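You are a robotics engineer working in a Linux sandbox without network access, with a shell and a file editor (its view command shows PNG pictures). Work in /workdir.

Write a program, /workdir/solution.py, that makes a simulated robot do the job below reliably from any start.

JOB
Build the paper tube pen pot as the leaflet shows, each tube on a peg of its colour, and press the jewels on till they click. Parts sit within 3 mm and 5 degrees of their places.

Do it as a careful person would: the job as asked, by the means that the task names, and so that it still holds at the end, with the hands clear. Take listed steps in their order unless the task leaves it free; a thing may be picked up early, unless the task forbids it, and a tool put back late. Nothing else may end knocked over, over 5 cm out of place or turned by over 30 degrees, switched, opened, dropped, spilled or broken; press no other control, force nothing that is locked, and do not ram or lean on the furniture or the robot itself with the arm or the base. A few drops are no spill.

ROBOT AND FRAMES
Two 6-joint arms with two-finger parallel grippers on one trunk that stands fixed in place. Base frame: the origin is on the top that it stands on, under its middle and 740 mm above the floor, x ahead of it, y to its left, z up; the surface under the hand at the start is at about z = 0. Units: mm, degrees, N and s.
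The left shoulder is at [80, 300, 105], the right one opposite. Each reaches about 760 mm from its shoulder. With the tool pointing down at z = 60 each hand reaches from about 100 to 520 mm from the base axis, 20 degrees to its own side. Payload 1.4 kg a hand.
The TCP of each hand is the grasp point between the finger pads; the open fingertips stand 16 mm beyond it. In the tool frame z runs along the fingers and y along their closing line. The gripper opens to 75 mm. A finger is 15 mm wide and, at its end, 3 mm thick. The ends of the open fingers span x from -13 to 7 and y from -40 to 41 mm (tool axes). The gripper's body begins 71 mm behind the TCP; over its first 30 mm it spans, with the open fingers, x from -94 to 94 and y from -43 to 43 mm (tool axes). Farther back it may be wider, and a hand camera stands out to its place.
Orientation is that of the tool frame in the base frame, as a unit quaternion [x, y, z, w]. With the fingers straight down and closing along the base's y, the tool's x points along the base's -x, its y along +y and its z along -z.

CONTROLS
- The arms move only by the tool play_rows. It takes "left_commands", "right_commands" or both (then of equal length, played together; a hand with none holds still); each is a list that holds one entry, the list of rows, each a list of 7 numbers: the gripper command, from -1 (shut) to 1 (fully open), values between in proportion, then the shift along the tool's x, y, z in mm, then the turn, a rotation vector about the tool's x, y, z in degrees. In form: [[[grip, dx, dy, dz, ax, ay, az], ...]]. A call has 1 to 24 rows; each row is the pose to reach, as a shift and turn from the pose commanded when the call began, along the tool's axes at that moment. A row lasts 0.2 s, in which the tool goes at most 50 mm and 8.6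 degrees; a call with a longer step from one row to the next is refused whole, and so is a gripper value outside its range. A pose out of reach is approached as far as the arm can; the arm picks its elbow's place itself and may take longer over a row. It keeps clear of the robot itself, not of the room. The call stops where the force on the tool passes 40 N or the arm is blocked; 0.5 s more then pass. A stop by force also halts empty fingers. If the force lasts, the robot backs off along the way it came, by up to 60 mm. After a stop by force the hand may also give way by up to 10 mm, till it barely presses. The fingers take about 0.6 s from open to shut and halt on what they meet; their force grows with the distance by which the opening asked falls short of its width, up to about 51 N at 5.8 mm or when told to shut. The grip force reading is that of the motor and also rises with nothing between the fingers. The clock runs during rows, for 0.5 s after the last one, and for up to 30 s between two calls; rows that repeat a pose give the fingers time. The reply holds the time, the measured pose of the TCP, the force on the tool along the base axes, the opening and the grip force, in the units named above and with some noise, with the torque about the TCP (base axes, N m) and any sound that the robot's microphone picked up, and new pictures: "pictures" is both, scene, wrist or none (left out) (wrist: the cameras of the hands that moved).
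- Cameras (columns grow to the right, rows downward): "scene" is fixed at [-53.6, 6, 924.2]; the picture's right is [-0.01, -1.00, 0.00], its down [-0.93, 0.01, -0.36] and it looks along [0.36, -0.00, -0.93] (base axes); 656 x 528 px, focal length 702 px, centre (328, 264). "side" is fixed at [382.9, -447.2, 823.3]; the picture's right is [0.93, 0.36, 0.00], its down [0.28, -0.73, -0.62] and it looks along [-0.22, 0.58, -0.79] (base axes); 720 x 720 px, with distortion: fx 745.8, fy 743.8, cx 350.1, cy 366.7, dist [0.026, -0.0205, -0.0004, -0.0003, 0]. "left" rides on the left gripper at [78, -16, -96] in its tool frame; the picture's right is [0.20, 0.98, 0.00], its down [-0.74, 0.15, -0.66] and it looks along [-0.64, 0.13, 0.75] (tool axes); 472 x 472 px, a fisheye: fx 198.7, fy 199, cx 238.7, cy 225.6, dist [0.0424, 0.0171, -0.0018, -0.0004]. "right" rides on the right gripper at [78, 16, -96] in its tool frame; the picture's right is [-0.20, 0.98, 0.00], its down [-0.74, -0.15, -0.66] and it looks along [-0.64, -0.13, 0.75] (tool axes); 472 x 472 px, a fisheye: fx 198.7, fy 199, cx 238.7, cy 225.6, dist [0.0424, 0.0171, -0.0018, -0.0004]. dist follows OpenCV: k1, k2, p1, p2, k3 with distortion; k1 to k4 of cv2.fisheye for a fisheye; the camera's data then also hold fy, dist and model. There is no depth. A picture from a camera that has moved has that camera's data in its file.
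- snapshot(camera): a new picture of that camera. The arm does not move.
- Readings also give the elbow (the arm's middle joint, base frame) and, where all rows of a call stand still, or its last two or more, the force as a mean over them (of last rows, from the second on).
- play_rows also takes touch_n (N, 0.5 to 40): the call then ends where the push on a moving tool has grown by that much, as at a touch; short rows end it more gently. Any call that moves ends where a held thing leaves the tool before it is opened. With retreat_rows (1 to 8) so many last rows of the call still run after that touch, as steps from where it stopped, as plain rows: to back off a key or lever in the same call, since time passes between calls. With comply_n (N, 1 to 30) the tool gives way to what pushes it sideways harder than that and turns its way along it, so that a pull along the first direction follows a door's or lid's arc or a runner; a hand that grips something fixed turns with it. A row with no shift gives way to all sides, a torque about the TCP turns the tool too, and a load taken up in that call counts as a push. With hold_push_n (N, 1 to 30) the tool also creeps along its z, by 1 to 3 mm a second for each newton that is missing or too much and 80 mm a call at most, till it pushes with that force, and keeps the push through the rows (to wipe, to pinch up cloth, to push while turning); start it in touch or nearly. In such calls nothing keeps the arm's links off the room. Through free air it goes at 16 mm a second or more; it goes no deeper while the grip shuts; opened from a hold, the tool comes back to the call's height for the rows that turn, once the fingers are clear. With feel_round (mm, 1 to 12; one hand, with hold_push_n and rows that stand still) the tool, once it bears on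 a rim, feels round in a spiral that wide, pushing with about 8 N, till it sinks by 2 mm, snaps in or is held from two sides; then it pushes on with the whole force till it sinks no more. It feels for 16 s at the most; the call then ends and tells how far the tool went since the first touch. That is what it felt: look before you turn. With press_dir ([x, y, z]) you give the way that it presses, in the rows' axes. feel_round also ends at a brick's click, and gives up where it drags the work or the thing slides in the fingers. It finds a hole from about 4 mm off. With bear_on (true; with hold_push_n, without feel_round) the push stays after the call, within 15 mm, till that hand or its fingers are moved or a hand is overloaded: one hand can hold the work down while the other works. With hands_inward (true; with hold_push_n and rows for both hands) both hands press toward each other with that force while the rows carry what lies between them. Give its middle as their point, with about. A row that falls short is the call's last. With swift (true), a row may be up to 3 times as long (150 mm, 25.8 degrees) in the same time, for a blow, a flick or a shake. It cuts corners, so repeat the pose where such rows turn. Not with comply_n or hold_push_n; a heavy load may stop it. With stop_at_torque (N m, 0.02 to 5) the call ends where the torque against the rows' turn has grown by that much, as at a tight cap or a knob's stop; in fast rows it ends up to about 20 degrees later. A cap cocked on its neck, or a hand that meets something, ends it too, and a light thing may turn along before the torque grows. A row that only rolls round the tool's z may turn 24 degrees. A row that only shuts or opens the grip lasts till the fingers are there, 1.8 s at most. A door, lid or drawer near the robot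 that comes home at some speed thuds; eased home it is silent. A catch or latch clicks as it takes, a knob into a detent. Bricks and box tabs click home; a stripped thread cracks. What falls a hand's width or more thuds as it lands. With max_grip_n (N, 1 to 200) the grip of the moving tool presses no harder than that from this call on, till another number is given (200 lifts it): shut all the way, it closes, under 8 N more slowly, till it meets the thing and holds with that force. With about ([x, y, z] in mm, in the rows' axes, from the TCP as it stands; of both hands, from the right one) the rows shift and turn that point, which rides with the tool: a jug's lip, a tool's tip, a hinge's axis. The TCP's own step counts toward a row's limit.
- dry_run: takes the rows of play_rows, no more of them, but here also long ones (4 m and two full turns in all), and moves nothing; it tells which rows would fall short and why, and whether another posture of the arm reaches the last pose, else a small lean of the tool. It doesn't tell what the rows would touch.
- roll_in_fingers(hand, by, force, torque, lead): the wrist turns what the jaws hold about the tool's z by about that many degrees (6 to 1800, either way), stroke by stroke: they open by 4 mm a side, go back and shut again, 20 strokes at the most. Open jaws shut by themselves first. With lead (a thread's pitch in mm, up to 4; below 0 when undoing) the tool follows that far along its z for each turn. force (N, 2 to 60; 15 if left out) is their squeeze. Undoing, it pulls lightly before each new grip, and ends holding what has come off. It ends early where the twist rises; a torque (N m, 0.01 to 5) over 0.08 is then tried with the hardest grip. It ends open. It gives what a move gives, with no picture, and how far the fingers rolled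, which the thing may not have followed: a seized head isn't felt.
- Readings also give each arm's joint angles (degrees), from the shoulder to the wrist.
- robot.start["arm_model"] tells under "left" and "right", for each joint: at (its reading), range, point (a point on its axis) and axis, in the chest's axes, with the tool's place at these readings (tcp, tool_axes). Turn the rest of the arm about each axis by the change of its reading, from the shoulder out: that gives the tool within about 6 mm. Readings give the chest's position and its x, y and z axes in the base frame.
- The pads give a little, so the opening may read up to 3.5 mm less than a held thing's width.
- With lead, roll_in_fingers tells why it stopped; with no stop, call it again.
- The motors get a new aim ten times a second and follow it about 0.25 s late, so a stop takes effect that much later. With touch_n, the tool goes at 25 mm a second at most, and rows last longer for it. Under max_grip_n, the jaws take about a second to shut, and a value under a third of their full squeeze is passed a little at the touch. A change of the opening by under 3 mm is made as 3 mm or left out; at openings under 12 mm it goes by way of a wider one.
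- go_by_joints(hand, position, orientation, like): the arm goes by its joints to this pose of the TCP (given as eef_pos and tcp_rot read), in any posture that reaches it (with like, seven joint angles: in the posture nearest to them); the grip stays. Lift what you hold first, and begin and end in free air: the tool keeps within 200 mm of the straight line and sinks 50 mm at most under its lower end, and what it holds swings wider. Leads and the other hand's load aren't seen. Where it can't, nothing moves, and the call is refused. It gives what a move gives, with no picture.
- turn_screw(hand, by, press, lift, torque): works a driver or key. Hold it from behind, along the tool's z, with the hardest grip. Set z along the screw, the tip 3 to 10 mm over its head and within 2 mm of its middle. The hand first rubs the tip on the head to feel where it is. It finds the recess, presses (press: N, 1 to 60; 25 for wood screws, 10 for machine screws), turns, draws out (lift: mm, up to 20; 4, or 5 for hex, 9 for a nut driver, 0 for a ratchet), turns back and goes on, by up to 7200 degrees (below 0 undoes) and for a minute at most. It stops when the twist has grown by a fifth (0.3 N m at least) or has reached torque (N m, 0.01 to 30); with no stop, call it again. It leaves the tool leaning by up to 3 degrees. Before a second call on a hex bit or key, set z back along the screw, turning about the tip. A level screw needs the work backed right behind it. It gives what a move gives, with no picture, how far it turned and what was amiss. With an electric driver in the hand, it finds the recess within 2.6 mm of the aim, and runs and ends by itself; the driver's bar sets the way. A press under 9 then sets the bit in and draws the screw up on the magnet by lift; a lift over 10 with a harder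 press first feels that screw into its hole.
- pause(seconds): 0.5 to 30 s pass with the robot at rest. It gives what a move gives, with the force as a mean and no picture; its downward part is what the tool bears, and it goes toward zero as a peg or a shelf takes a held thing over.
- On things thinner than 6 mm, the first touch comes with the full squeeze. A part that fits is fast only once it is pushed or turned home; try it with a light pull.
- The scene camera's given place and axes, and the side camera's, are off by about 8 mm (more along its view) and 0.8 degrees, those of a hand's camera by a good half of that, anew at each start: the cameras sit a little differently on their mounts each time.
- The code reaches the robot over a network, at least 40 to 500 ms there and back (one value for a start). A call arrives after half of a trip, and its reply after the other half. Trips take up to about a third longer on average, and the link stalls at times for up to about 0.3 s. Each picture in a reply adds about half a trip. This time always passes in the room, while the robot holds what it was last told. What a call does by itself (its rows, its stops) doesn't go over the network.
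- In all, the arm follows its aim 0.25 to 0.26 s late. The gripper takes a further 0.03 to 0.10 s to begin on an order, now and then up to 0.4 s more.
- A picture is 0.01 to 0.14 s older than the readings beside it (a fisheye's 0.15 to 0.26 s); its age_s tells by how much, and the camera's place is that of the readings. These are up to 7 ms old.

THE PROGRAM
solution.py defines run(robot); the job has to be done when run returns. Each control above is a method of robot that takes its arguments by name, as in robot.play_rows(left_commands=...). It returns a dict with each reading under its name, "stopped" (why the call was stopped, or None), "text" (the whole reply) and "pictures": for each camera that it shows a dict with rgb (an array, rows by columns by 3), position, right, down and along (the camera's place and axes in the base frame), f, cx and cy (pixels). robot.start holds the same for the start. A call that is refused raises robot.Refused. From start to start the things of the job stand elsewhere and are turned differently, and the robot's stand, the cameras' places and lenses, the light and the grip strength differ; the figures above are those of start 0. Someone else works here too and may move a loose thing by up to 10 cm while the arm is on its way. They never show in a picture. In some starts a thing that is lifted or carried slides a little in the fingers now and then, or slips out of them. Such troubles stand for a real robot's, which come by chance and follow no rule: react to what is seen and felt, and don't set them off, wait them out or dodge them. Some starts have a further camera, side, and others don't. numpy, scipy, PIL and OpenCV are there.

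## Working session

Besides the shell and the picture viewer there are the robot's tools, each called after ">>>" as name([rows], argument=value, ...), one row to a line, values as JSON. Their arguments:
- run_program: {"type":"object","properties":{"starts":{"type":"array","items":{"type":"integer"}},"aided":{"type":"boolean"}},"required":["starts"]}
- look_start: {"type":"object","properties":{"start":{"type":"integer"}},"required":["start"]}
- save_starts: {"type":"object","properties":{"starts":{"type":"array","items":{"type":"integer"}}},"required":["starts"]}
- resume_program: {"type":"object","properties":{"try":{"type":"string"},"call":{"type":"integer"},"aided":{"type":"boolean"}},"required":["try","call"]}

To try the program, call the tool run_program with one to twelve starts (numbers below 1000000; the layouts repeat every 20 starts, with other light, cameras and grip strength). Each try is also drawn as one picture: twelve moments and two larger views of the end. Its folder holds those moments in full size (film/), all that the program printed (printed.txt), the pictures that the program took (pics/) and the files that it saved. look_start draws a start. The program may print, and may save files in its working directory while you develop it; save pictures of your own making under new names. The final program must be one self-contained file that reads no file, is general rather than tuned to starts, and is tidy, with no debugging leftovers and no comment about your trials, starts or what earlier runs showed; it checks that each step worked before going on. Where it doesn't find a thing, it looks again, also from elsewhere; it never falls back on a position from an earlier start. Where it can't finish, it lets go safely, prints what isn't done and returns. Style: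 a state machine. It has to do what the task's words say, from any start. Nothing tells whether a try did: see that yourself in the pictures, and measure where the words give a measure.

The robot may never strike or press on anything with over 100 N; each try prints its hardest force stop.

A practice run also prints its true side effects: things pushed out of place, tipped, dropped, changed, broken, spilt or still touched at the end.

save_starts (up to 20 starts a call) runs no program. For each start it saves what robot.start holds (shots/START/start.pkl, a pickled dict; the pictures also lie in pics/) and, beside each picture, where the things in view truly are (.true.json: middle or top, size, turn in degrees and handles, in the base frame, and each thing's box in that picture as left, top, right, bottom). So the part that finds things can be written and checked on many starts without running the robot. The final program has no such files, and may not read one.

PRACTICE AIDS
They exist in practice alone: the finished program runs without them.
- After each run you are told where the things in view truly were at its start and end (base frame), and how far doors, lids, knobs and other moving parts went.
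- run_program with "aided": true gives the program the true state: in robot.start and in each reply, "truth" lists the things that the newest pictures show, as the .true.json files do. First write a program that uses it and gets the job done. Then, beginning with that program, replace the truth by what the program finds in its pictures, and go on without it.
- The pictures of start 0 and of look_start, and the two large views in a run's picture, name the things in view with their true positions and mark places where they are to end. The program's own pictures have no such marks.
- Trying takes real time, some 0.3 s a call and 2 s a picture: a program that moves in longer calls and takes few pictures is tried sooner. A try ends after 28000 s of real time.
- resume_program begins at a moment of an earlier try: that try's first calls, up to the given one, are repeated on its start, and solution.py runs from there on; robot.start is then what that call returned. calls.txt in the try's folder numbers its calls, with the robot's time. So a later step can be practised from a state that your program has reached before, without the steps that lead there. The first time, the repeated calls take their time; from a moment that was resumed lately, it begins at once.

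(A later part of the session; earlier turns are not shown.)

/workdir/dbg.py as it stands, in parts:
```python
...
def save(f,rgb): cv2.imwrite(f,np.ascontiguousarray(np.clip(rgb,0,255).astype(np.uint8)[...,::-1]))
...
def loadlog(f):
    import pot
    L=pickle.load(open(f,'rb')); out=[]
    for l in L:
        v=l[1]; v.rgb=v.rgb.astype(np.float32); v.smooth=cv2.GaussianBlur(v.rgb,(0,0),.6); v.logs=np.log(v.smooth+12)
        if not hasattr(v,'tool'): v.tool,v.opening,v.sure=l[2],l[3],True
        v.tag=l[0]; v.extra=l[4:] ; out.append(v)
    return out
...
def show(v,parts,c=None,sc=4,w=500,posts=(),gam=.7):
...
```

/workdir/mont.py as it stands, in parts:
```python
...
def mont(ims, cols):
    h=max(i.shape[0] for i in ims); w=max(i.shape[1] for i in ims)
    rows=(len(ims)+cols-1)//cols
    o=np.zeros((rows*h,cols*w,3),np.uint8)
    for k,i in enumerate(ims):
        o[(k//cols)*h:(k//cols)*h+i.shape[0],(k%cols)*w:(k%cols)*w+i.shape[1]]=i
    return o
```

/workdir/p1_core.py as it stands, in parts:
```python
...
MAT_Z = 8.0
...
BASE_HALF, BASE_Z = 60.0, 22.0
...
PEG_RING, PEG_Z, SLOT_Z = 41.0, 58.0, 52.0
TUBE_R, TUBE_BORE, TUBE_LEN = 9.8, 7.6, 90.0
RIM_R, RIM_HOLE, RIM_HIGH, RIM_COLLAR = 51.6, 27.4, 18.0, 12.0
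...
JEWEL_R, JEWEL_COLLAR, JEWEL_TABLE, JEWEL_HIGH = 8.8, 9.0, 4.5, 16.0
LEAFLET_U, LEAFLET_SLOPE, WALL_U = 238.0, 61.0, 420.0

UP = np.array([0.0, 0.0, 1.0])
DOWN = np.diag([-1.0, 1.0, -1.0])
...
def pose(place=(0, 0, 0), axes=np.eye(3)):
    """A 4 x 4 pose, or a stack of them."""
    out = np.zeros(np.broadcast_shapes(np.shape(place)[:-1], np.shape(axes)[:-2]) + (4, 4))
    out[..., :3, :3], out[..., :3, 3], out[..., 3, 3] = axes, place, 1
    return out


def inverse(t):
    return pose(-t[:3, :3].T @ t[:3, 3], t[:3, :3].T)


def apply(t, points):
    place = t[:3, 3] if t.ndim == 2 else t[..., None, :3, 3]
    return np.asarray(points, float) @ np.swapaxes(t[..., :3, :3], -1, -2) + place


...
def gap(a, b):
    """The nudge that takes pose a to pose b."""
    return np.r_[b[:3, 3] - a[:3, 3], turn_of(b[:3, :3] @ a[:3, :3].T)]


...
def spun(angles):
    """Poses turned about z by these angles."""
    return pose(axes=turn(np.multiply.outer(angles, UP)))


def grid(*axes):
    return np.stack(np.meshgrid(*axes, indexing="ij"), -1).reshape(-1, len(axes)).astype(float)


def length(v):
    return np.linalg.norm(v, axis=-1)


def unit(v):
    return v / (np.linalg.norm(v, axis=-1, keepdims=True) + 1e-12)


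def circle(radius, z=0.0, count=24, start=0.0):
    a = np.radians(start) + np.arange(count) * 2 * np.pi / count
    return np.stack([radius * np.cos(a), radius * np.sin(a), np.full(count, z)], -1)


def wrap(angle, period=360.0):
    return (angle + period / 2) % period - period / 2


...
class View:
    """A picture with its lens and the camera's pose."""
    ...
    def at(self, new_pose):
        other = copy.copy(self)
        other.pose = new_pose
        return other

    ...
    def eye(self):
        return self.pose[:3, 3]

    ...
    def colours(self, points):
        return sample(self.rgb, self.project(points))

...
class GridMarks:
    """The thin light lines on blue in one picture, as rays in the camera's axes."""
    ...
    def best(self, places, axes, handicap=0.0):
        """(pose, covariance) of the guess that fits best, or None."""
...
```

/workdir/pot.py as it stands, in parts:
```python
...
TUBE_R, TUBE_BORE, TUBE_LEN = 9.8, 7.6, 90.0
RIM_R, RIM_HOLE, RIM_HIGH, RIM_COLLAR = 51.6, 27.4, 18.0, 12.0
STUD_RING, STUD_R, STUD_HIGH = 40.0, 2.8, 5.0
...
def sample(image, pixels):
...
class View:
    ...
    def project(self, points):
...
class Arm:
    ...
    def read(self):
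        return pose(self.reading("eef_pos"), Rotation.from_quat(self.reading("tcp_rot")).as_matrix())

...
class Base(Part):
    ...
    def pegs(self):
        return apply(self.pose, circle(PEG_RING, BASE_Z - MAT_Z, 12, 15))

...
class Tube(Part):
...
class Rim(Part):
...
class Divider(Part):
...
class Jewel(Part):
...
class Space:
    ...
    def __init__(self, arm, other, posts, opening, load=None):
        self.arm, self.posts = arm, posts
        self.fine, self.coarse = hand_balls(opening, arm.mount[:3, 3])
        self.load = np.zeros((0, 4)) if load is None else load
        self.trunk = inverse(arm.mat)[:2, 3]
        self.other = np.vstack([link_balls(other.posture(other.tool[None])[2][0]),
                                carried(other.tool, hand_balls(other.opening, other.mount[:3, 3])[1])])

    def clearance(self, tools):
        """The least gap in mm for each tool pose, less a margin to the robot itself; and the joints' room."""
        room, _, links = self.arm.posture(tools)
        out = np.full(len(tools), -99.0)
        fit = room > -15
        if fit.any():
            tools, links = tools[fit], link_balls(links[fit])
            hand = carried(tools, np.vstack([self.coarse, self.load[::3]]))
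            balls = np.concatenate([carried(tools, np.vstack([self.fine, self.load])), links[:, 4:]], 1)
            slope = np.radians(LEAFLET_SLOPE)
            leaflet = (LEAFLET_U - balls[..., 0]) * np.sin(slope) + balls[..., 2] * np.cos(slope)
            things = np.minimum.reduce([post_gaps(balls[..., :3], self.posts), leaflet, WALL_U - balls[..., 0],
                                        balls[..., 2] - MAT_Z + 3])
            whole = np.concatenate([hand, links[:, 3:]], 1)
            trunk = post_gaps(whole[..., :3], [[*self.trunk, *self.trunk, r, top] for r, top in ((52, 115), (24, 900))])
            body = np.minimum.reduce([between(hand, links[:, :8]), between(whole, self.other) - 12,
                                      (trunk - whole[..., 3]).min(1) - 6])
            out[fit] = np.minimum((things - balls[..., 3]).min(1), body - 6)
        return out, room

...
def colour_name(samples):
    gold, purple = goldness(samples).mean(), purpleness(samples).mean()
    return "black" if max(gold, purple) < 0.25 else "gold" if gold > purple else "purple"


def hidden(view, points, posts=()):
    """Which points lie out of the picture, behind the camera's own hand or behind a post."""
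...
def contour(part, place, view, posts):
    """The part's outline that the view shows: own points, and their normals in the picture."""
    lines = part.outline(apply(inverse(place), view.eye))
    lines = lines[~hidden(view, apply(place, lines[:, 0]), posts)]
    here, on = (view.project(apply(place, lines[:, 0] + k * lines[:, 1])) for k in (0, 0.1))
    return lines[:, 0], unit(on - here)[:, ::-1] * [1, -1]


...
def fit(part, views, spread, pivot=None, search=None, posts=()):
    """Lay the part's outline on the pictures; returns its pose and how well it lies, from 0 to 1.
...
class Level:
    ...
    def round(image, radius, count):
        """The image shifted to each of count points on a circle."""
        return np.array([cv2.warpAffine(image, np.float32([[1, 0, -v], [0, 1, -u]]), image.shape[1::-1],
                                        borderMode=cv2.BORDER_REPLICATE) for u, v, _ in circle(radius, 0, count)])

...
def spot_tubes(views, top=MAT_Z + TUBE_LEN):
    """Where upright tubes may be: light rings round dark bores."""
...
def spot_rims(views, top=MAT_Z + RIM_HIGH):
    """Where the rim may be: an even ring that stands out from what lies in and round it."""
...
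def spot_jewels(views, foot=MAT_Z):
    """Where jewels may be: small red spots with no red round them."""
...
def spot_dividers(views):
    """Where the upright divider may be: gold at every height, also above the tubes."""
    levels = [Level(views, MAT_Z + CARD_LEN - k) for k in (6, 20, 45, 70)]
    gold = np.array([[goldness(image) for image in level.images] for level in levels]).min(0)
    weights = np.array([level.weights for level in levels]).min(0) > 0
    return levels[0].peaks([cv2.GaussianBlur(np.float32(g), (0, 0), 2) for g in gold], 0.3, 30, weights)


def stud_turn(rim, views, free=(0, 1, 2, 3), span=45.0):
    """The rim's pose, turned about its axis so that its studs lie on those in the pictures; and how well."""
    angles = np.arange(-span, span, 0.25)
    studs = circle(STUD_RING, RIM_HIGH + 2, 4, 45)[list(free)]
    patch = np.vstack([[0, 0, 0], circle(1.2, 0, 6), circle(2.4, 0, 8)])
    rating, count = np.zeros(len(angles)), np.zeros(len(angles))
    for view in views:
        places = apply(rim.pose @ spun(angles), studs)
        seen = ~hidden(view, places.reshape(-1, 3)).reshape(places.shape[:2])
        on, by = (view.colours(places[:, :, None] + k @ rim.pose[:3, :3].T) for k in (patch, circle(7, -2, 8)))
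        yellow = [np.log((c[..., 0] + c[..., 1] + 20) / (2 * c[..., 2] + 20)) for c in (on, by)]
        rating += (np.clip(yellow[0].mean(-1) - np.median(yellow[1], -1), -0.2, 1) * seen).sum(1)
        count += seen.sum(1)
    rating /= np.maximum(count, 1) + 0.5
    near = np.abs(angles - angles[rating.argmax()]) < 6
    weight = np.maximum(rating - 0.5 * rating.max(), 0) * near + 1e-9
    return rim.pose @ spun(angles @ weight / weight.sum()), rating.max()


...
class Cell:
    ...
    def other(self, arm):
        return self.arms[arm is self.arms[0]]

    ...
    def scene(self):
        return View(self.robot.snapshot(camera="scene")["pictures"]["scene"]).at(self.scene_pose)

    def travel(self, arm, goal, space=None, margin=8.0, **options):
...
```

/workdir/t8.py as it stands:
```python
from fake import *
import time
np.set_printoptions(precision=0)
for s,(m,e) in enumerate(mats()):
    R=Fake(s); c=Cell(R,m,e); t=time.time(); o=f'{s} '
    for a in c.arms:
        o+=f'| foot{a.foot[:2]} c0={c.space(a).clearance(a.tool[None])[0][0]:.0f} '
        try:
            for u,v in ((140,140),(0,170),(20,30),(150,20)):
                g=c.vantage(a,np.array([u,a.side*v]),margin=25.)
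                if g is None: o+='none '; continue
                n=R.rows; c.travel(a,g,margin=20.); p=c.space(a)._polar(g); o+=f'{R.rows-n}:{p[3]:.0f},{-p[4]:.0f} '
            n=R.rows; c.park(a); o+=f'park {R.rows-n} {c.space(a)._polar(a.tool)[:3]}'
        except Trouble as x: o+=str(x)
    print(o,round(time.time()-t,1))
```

View /workdir/v/a.png

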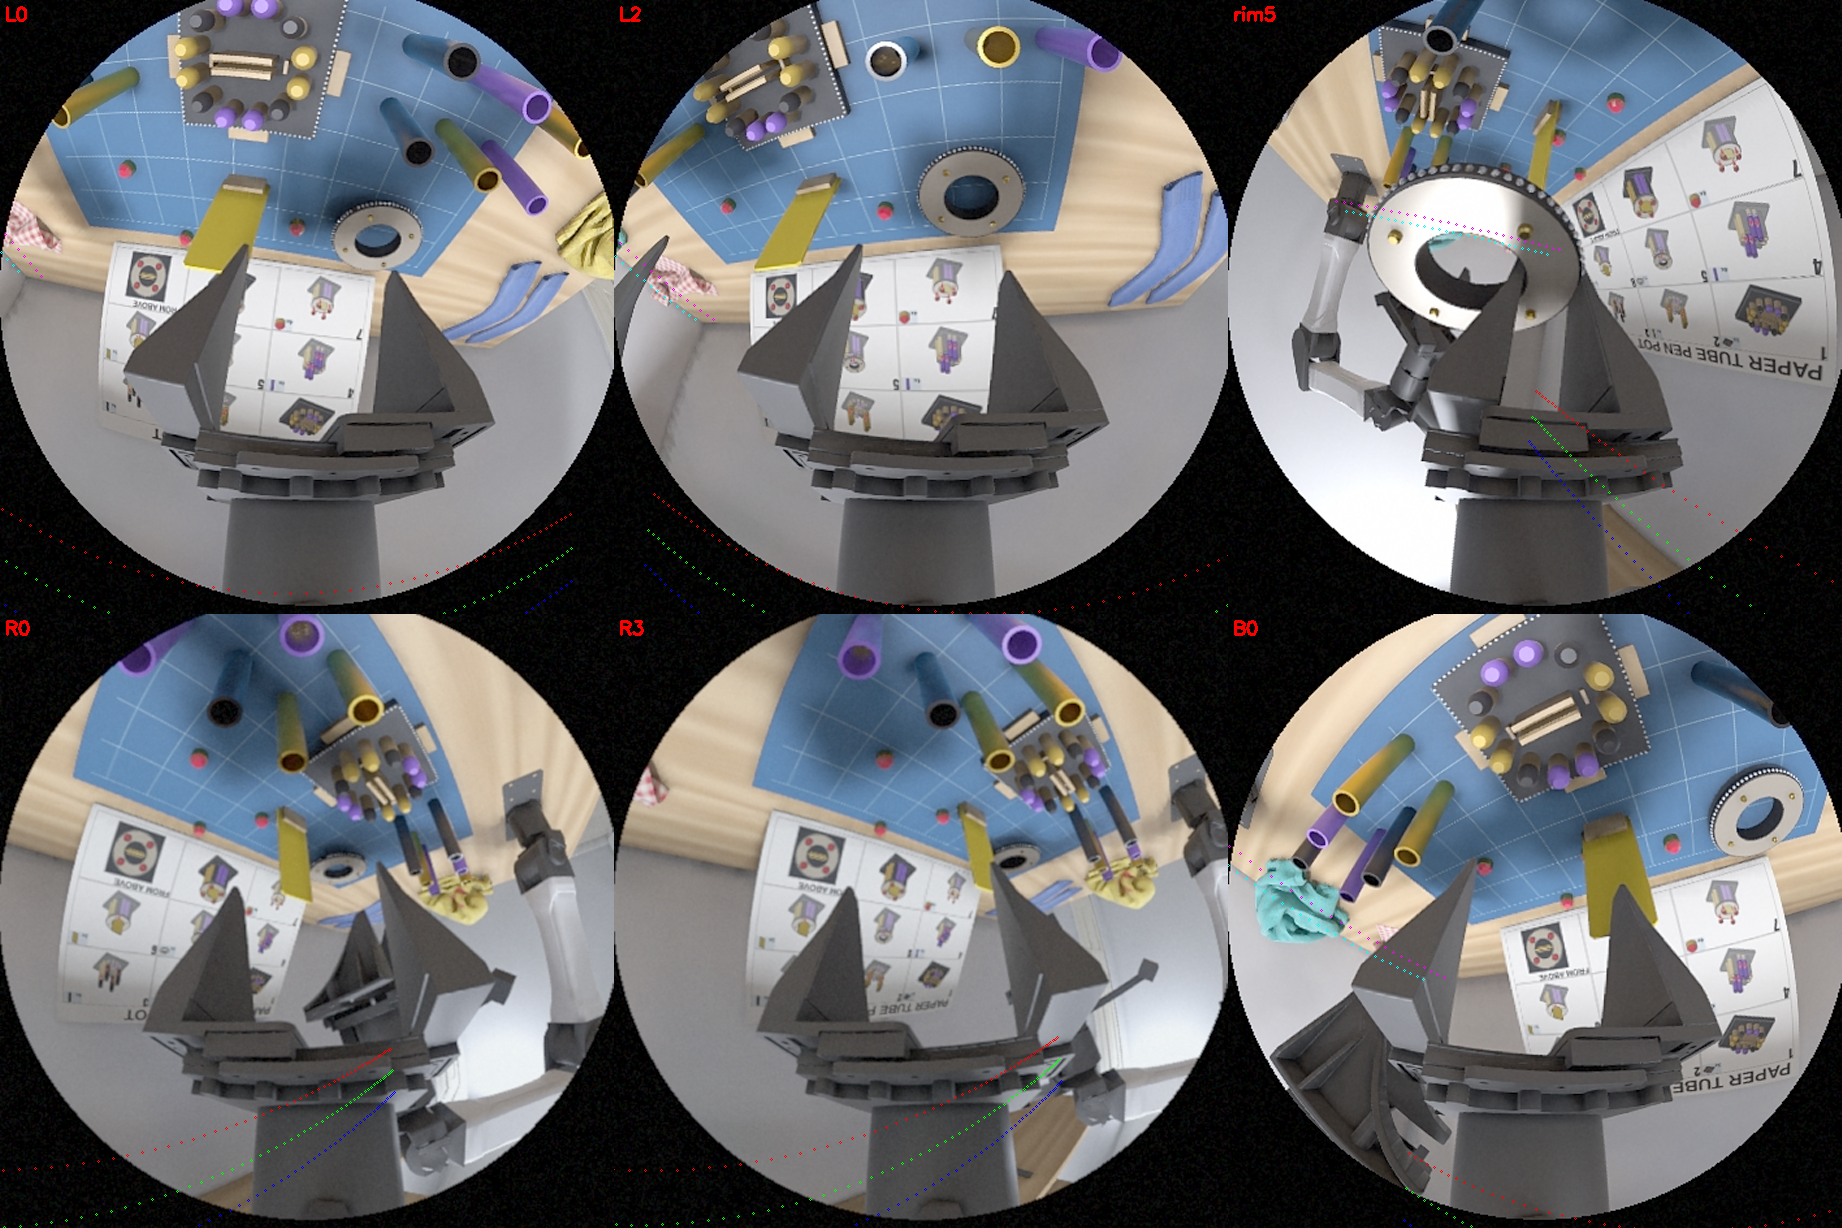

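```bash
cd /workdir && python3 - <<'E'
s=open('p4_space.py').read()
s=s.replace('''                                        balls[..., 2] - MAT_Z + 3])
''','''                                        balls[..., 2] - MAT_Z + 3, self.sideways - np.abs(balls[..., 1])])
''')
s=s.replace('''        self.trunk = inverse(arm.mat)[:2, 3]
''','''        self.trunk = inverse(arm.mat)[:2, 3]
        self.sideways = max(ELBOW_ROOM, abs(arm.foot[1]) + 95)
''')
open('p4_space.py','w').write(s)
s=open('p1_core.py').read()
s=s.replace("LEAFLET_U, LEAFLET_SLOPE, WALL_U = 238.0, 61.0, 420.0\n","LEAFLET_U, LEAFLET_SLOPE = 238.0, 61.0\nWALL_U, ELBOW_ROOM = 420.0, 520.0\n")
open('p1_core.py','w').write(s)
s=open('p6_job.py').read()
s=s.replace('''        return View(self.robot.snapshot(camera="scene")["pictures"]["scene"]).at(self.scene_pose)
''','''        view = View(self.robot.snapshot(camera="scene")["pictures"]["scene"]).at(self.scene_pose)
        found = GridMarks(view).best(view.eye[None], view.pose[None, :3, :3])
        return view if found is None else view.at(found[0])
''')
open('p6_job.py','w').write(s)
s=open('p5_see.py').read()
s=s.replace('''def stud_turn(''','''def nudges(**steps):
    """All combinations of the listed shifts (x, y, z) and turns (rx, ry, rz)."""
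    return grid(*(steps.get(k, [0]) for k in ("x", "y", "z", "rx", "ry", "rz")))


def span(most, step):
    return np.arange(-most, most + step / 2, step)


def refit(part, views, reach, posts=()):
    """Fit a part that stands on its own, within reach of where it is thought to be; returns how well it lies."""
    turns = isinstance(part, (Base, Divider))
    step = max(1.0, reach / 8)
    search = nudges(x=span(reach, step), y=span(reach, step), rz=span(4, 2) if turns else [0])
    part.pose, quality = fit(part, views, np.array([2, 2, 0, 0, 0, 2 * turns]), search=search, posts=posts)
    return quality


def seen_colour(views, points, normals, posts=()):
    """The colour of a surface, from the pictures that face it."""
    samples = [view.colours(points[~hidden(view, points, posts) & ((unit(view.eye - points) * normals).sum(1) > 0.3)])
               for view in views]
    samples = np.vstack(samples)
    return colour_name(samples) if len(samples) > 5 else None


def tube_colour(tube, views, posts=()):
    sides = circle(1, 0, 16)
    points = np.vstack([circle((TUBE_R + TUBE_BORE) / 2, TUBE_LEN, 16)] + [TUBE_R * sides + z * UP for z in (84, 76)])
    normals = np.vstack([np.tile(UP, (16, 1)), sides, sides])
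    return seen_colour(views, apply(tube.pose, points), normals @ tube.pose[:3, :3].T, posts)


def find_base(views):
    """The base with its pegs' colours, its slot along its own y; None if it isn't seen."""
    base = Base(pose([0, 0, MAT_Z]))
    quality = refit(base, views, 6)
    cap = np.vstack([circle(2, 0, 6), circle(4.5, -3, 12)]) + (PEG_Z - BASE_Z) * UP
    normals = unit(np.vstack([np.tile(UP, (6, 1)), circle(1, 0.5, 12)]))
    base.peg_colours = [seen_colour(views, peg + cap, normals) for peg in base.pegs()]
    if base.peg_colours[0] == base.peg_colours[-1] == "gold":
        base.pose, base.peg_colours = base.pose @ spun(90.0), base.peg_colours[3:] + base.peg_colours[:3]
    return base if quality > 0.08 and all(base.peg_colours.count(c) == 4 for c in COLOURS) else None


def find_tubes(views, posts):
    """The tubes that stand beside the base."""
    tubes = []
    for spot, rating in spot_tubes(views):
        if rating > 0.3 and np.abs(spot[:2]).max() > BASE_HALF and all(length((spot - t.spot)[:2]) > 19 for t in tubes):
            tube = Tube(pose(spot - TUBE_LEN * UP))
            before = posts + [p for t in tubes for p in t.posts()]
            quality = refit(tube, views, 2, before)
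            tube.colour = tube_colour(tube, views, before)
            tube.rating = (rating, quality)
            if quality + rating > 1.05 and tube.colour:
                tubes.append(tube)
    return tubes


def find_rim(views, posts):
    for spot, rating in spot_rims(views):
        rim = Rim(pose(spot - RIM_HIGH * UP))
        if np.abs(spot[:2]).max() > BASE_HALF + 30 and (quality := refit(rim, views, 4, posts)) > 0.55:
            rim.pose, studs = stud_turn(rim, views)
            rim.rating = (rating, quality, studs)
            return rim
    return None


def find_divider(views, posts):
    for spot, rating in spot_dividers(views):
        card = Divider(pose([*spot[:2], MAT_Z]))
        tries = []
        for angle in np.arange(0, 180, 8.0):
            card.pose = pose([*spot[:2], MAT_Z]) @ spun(angle)
            tries.append(fit(card, views, np.array([2, 2, 0, 0, 0, 3]), search=nudges(x=span(12, 2), y=span(26, 2)),
                             posts=posts))
        card.pose, quality = max(tries, key=lambda t: t[1])
        card.rating = (rating, quality)
        if quality > 0.55:
            return card
    return None


def find_jewels(views, posts):
    jewels = []
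    for spot, rating in spot_jewels(views):
        jewel = Jewel(pose([*spot[:2], MAT_Z]))
        quality = refit(jewel, views, 4, posts)
        jewel.rating = (rating, quality)
        if quality > 0.4 and all(length(jewel.spot - other.spot) > 15 for other in jewels):
            jewels.append(jewel)
    return jewels


def stud_turn(''')
s=s.replace("free=(0, 1, 2, 3), span=45.0):","free=(0, 1, 2, 3), most=45.0):").replace("angles = np.arange(-span, span, 0.25)","angles = span(most, 0.25)")
open('p5_see.py','w').write(s)
s=open('p1_core.py').read()
s=s.replace("UP = np.array(",'COLOURS = ("gold", "black", "purple")\nUP = np.array(',1)
open('p1_core.py','w').write(s)
E
./build.sh; python3 t8.py | sed 's/[0-9]*:-\?[0-9]*,[0-9]* //g' | cut -c1-200 | sed -n '1p;4p;8p;17p'; cat > t10.py <<'E'
from pot import *; from dbg import *
import time,sys,glob
np.set_printoptions(precision=1)
for f in sys.argv[1:]:
    V=[v for v in loadlog(f+'/log.pkl') if v.tag in ('left','right','scene')][:9]; t=time.time(); print(f)
    b=find_base(V); print(' base',b.spot,gap(np.eye(4),b.pose)[5].round(1),''.join(c[0] for c in b.peg_colours),round(time.time()-t,1))
    P=b.posts(); T=find_tubes(V,P); print(' tubes',len(T),''.join(t.colour[0] for t in sorted(T,key=lambda t:(round(t.spot[0]/30),t.spot[1]))),'min',np.min([x.rating for x in T],0).round(2).tolist(), 'dev',np.mean([[min(t.spot[0]-15,t.spot[0]+40,key=abs),wrap(abs(t.spot[1])-115,53)*np.sign(t.spot[1])] for t in T],0),round(time.time()-t,1))
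    P+=[p for x in T for p in x.posts()]
    d=find_divider(V,P); print(' div',d.spot,gap(np.eye(4),d.pose)[5].round(1),np.round(d.rating,2).tolist(),round(time.time()-t,1)); P+=d.posts()
    r=find_rim(V,P); print(' rim',r.spot,gap(np.eye(4),r.pose)[5].round(1),np.round(r.rating,2).tolist(),round(time.time()-t,1))
    print(' jew',[(j.spot[:2].round(1).tolist(),np.round(j.rating,2).tolist()) for j in find_jewels(V,P)],round(time.time()-t,1))
E
python3 t10.py runs/010_start2{1,4,7} runs/010_start36
```

```text
0 | foot[-184.  251.] c0=-12 park 22 [ 45. 210. 215.]| foot[-182. -349.] c0=35 park 21 [-15. 210. 215.] 0.3
3 | foot[-224.  157.] c0=-10 park 19 [ 45. 210. 215.]| foot[-227. -443.] c0=24 park 20 [ -0. 210. 215.] 0.3
7 | foot[-305.  108.] c0=35 park 31 [ 90. 210. 215.]| foot[ 121. -314.] c0=1 park 24 [  0. 210. 260.] 0.3
16 | foot[-181.  203.] c0=-10 park 20 [ 46. 210. 215.]| foot[-170. -397.] c0=35 park 19 [  1. 210. 215.] 0.3
runs/010_start21
 base [-1.7  0.1  8. ] 0.0 pbggbppbggbp 0.2
 tubes 12 bpgbpgpbgbgp min [0.8500000238418579, 0.8299999833106995] dev [0.2 0.2] 3.5
 div [120.3   0.2   8. ] 179.6 [0.9900000095367432, 0.9100000262260437] 8.6
 rim [154.8 192.5   8. ] 2.3 [0.85, 0.85, 0.25] 11.0
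 jew [([131.3, -104.1], [0.8999999761581421, 0.9900000095367432]), ([111.0, -179.0], [0.8799999952316284, 0.9800000190734863]), ([172.3, -120.1], [0.8799999952316284, 0.9800000190734863]), ([213.2, 89.0], [0.8500000238418579, 0.8700000047683716])] 11.8
runs/010_start24
 base [-1.8  0.   8. ] 0.1 pbggbppbggbp 0.2
 tubes 11 bpgpgpbgbgp min [0.6899999976158142, 0.75] dev [0.3 0. ] 5.0
 div [120.3   0.3   8. ] 179.8 [0.9800000190734863, 0.9200000166893005] 9.5
 rim [159.3 149.8   8. ] 9.2 [0.89, 0.91, 0.27] 11.7
 jew [([98.3, -100.2], [0.9100000262260437, 0.9800000190734863]), ([72.2, -180.1], [0.8700000047683716, 0.9599999785423279]), ([184.2, -105.2], [0.8600000143051147, 0.9599999785423279]), ([172.4, 30.9], [0.6399999856948853, 0.9800000190734863])] 12.4
runs/010_start27
 base [-1.8  0.   8. ] 0.0 pbggbppbggbp 0.2
 tubes 12 bpgbpgpbgbgp min [0.8399999737739563, 0.7900000214576721] dev [ 0.3 -0. ] 4.7
 div [120.4  -0.1   8. ] 179.5 [0.800000011920929, 0.8700000047683716] 9.3
 rim [119.5 213.3   8. ] -9.6 [0.88, 0.89, 0.18] 11.5
 jew [([198.0, -131.2], [0.8500000238418579, 0.9599999785423279]), ([204.5, 68.2], [0.8199999928474426, 0.9200000166893005]), ([180.2, 107.0], [0.8100000023841858, 0.9599999785423279]), ([199.3, -64.0], [0.7300000190734863, 0.9700000286102295])] 12.2
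runs/010_start36
 base [-1.8  0.   8. ] 0.1 pbggbppbggbp 0.2
 tubes 12 bpgbpgpgbbgp min [0.7300000190734863, 0.7699999809265137] dev [0.1 0.1] 3.9
 div [120.3   0.2   8. ] -0.3 [0.9800000190734863, 0.8999999761581421] 8.7
 rim [127.9 170.6   8. ] 10.3 [0.92, 0.94, 0.24] 10.9
 jew [([91.1, -53.2], [0.8799999952316284, 0.9800000190734863]), ([211.3, -194.1], [0.8299999833106995, 0.8799999952316284]), ([51.1, -201.9], [0.7799999713897705, 0.9599999785423279]), ([165.5, -1.1], [0.38999998569488525, 0.949999988079071])] 11.7
```

```bash
cd /workdir && cat > t11.py <<'E'
from pot import *; from dbg import *
import pot
np.set_printoptions(precision=2)
V=loadlog('runs/010_start24/log.pkl'); b=find_base(V); T=find_tubes(V,b.posts())
print([(int(p[0]),int(p[1]),round(float(q),2)) for p,q in spot_tubes(V)][8:18])
t=Tube(pose([-40,115,8.])); print(refit(t,V,2,b.posts()),t.spot)
save('v/a.png',mont([show(v,[t],c=[-40,115,90],sc=4,w=380) for v in V],5))
for s in (21,24,27,36):
    V=loadlog(f'runs/010_start{s}/log.pkl'); r=find_rim(V,[]); o=[]
    p,q=fit(r,V,np.array([2,2,2,0,0,0])); r.pose=p
    for name,vals in (('RIM_R',span(1,.25)+51.6),('RIM_HOLE',span(1,.25)+27.4)):
        old=getattr(pot,name); qs=[]
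        for x in vals: setattr(pot,name,x); qs.append(np.mean(np.concatenate([length(sample(v.smooth,v.project(apply(p,c))+.6*n)-sample(v.smooth,v.project(apply(p,c))-.6*n)) for v in V for c,n in [contour(r,p,v,())]])))
        setattr(pot,name,old); o.append(vals[np.argmax(qs)])
    print(s,p[:3,3],q,o)
    d=find_divider(V,[]); print('  div',fit(d,V,np.array([2,2,2,1,1,2]))[0][:3,3])
    J=find_jewels(V,[]); print('  jew z',[round(fit(j,V,np.array([2,2,2,0,0,0]))[0][2,3],1) for j in J])
    T=find_tubes(V,[]); print('  tube z',np.mean([fit(j,V,np.array([2,2,2,0,0,0]))[0][2,3] for j in T]))
E
python3 t11.py
```

```text
[(15, -221, 0.89), (-40, -220, 0.82), (-41, -117, 0.69), (226, -181, 0.53), (-61, 159, 0.49), (-25, -152, 0.48), (-27, 155, 0.46), (-61, -152, 0.45), (-61, 200, 0.41), (188, -199, 0.37)]
0.87850374 [-39.87 115.07   8.  ]
21 [154.73 192.05   8.61] 0.85243785 [np.float64(50.6), np.float64(26.9)]
  div [120.87   0.17   8.11]
  jew z [np.float64(8.1), np.float64(8.1), np.float64(8.2), np.float64(8.3)]
  tube z 8.30570198947858
24 [159.23 149.74   7.95] 0.8911468 [np.float64(50.6), np.float64(27.15)]
  div [120.3    0.32   7.48]
  jew z [np.float64(8.1), np.float64(8.2), np.float64(8.3), np.float64(8.4)]
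  tube z 8.276306093629008
27 [119.24 213.09   8.48] 0.8820651 [np.float64(50.85), np.float64(26.9)]
  div [120.43  -0.     7.69]
  jew z [np.float64(8.6), np.float64(8.7), np.float64(8.6), np.float64(8.6)]
  tube z 8.211528856746506
36 [127.74 170.77   7.72] 0.9118063 [np.float64(50.6), np.float64(27.15)]
  div [120.68   0.14   7.04]
  jew z [np.float64(8.0), np.float64(8.5), np.float64(8.0), np.float64(8.3)]
  tube z 8.091847740964427
```

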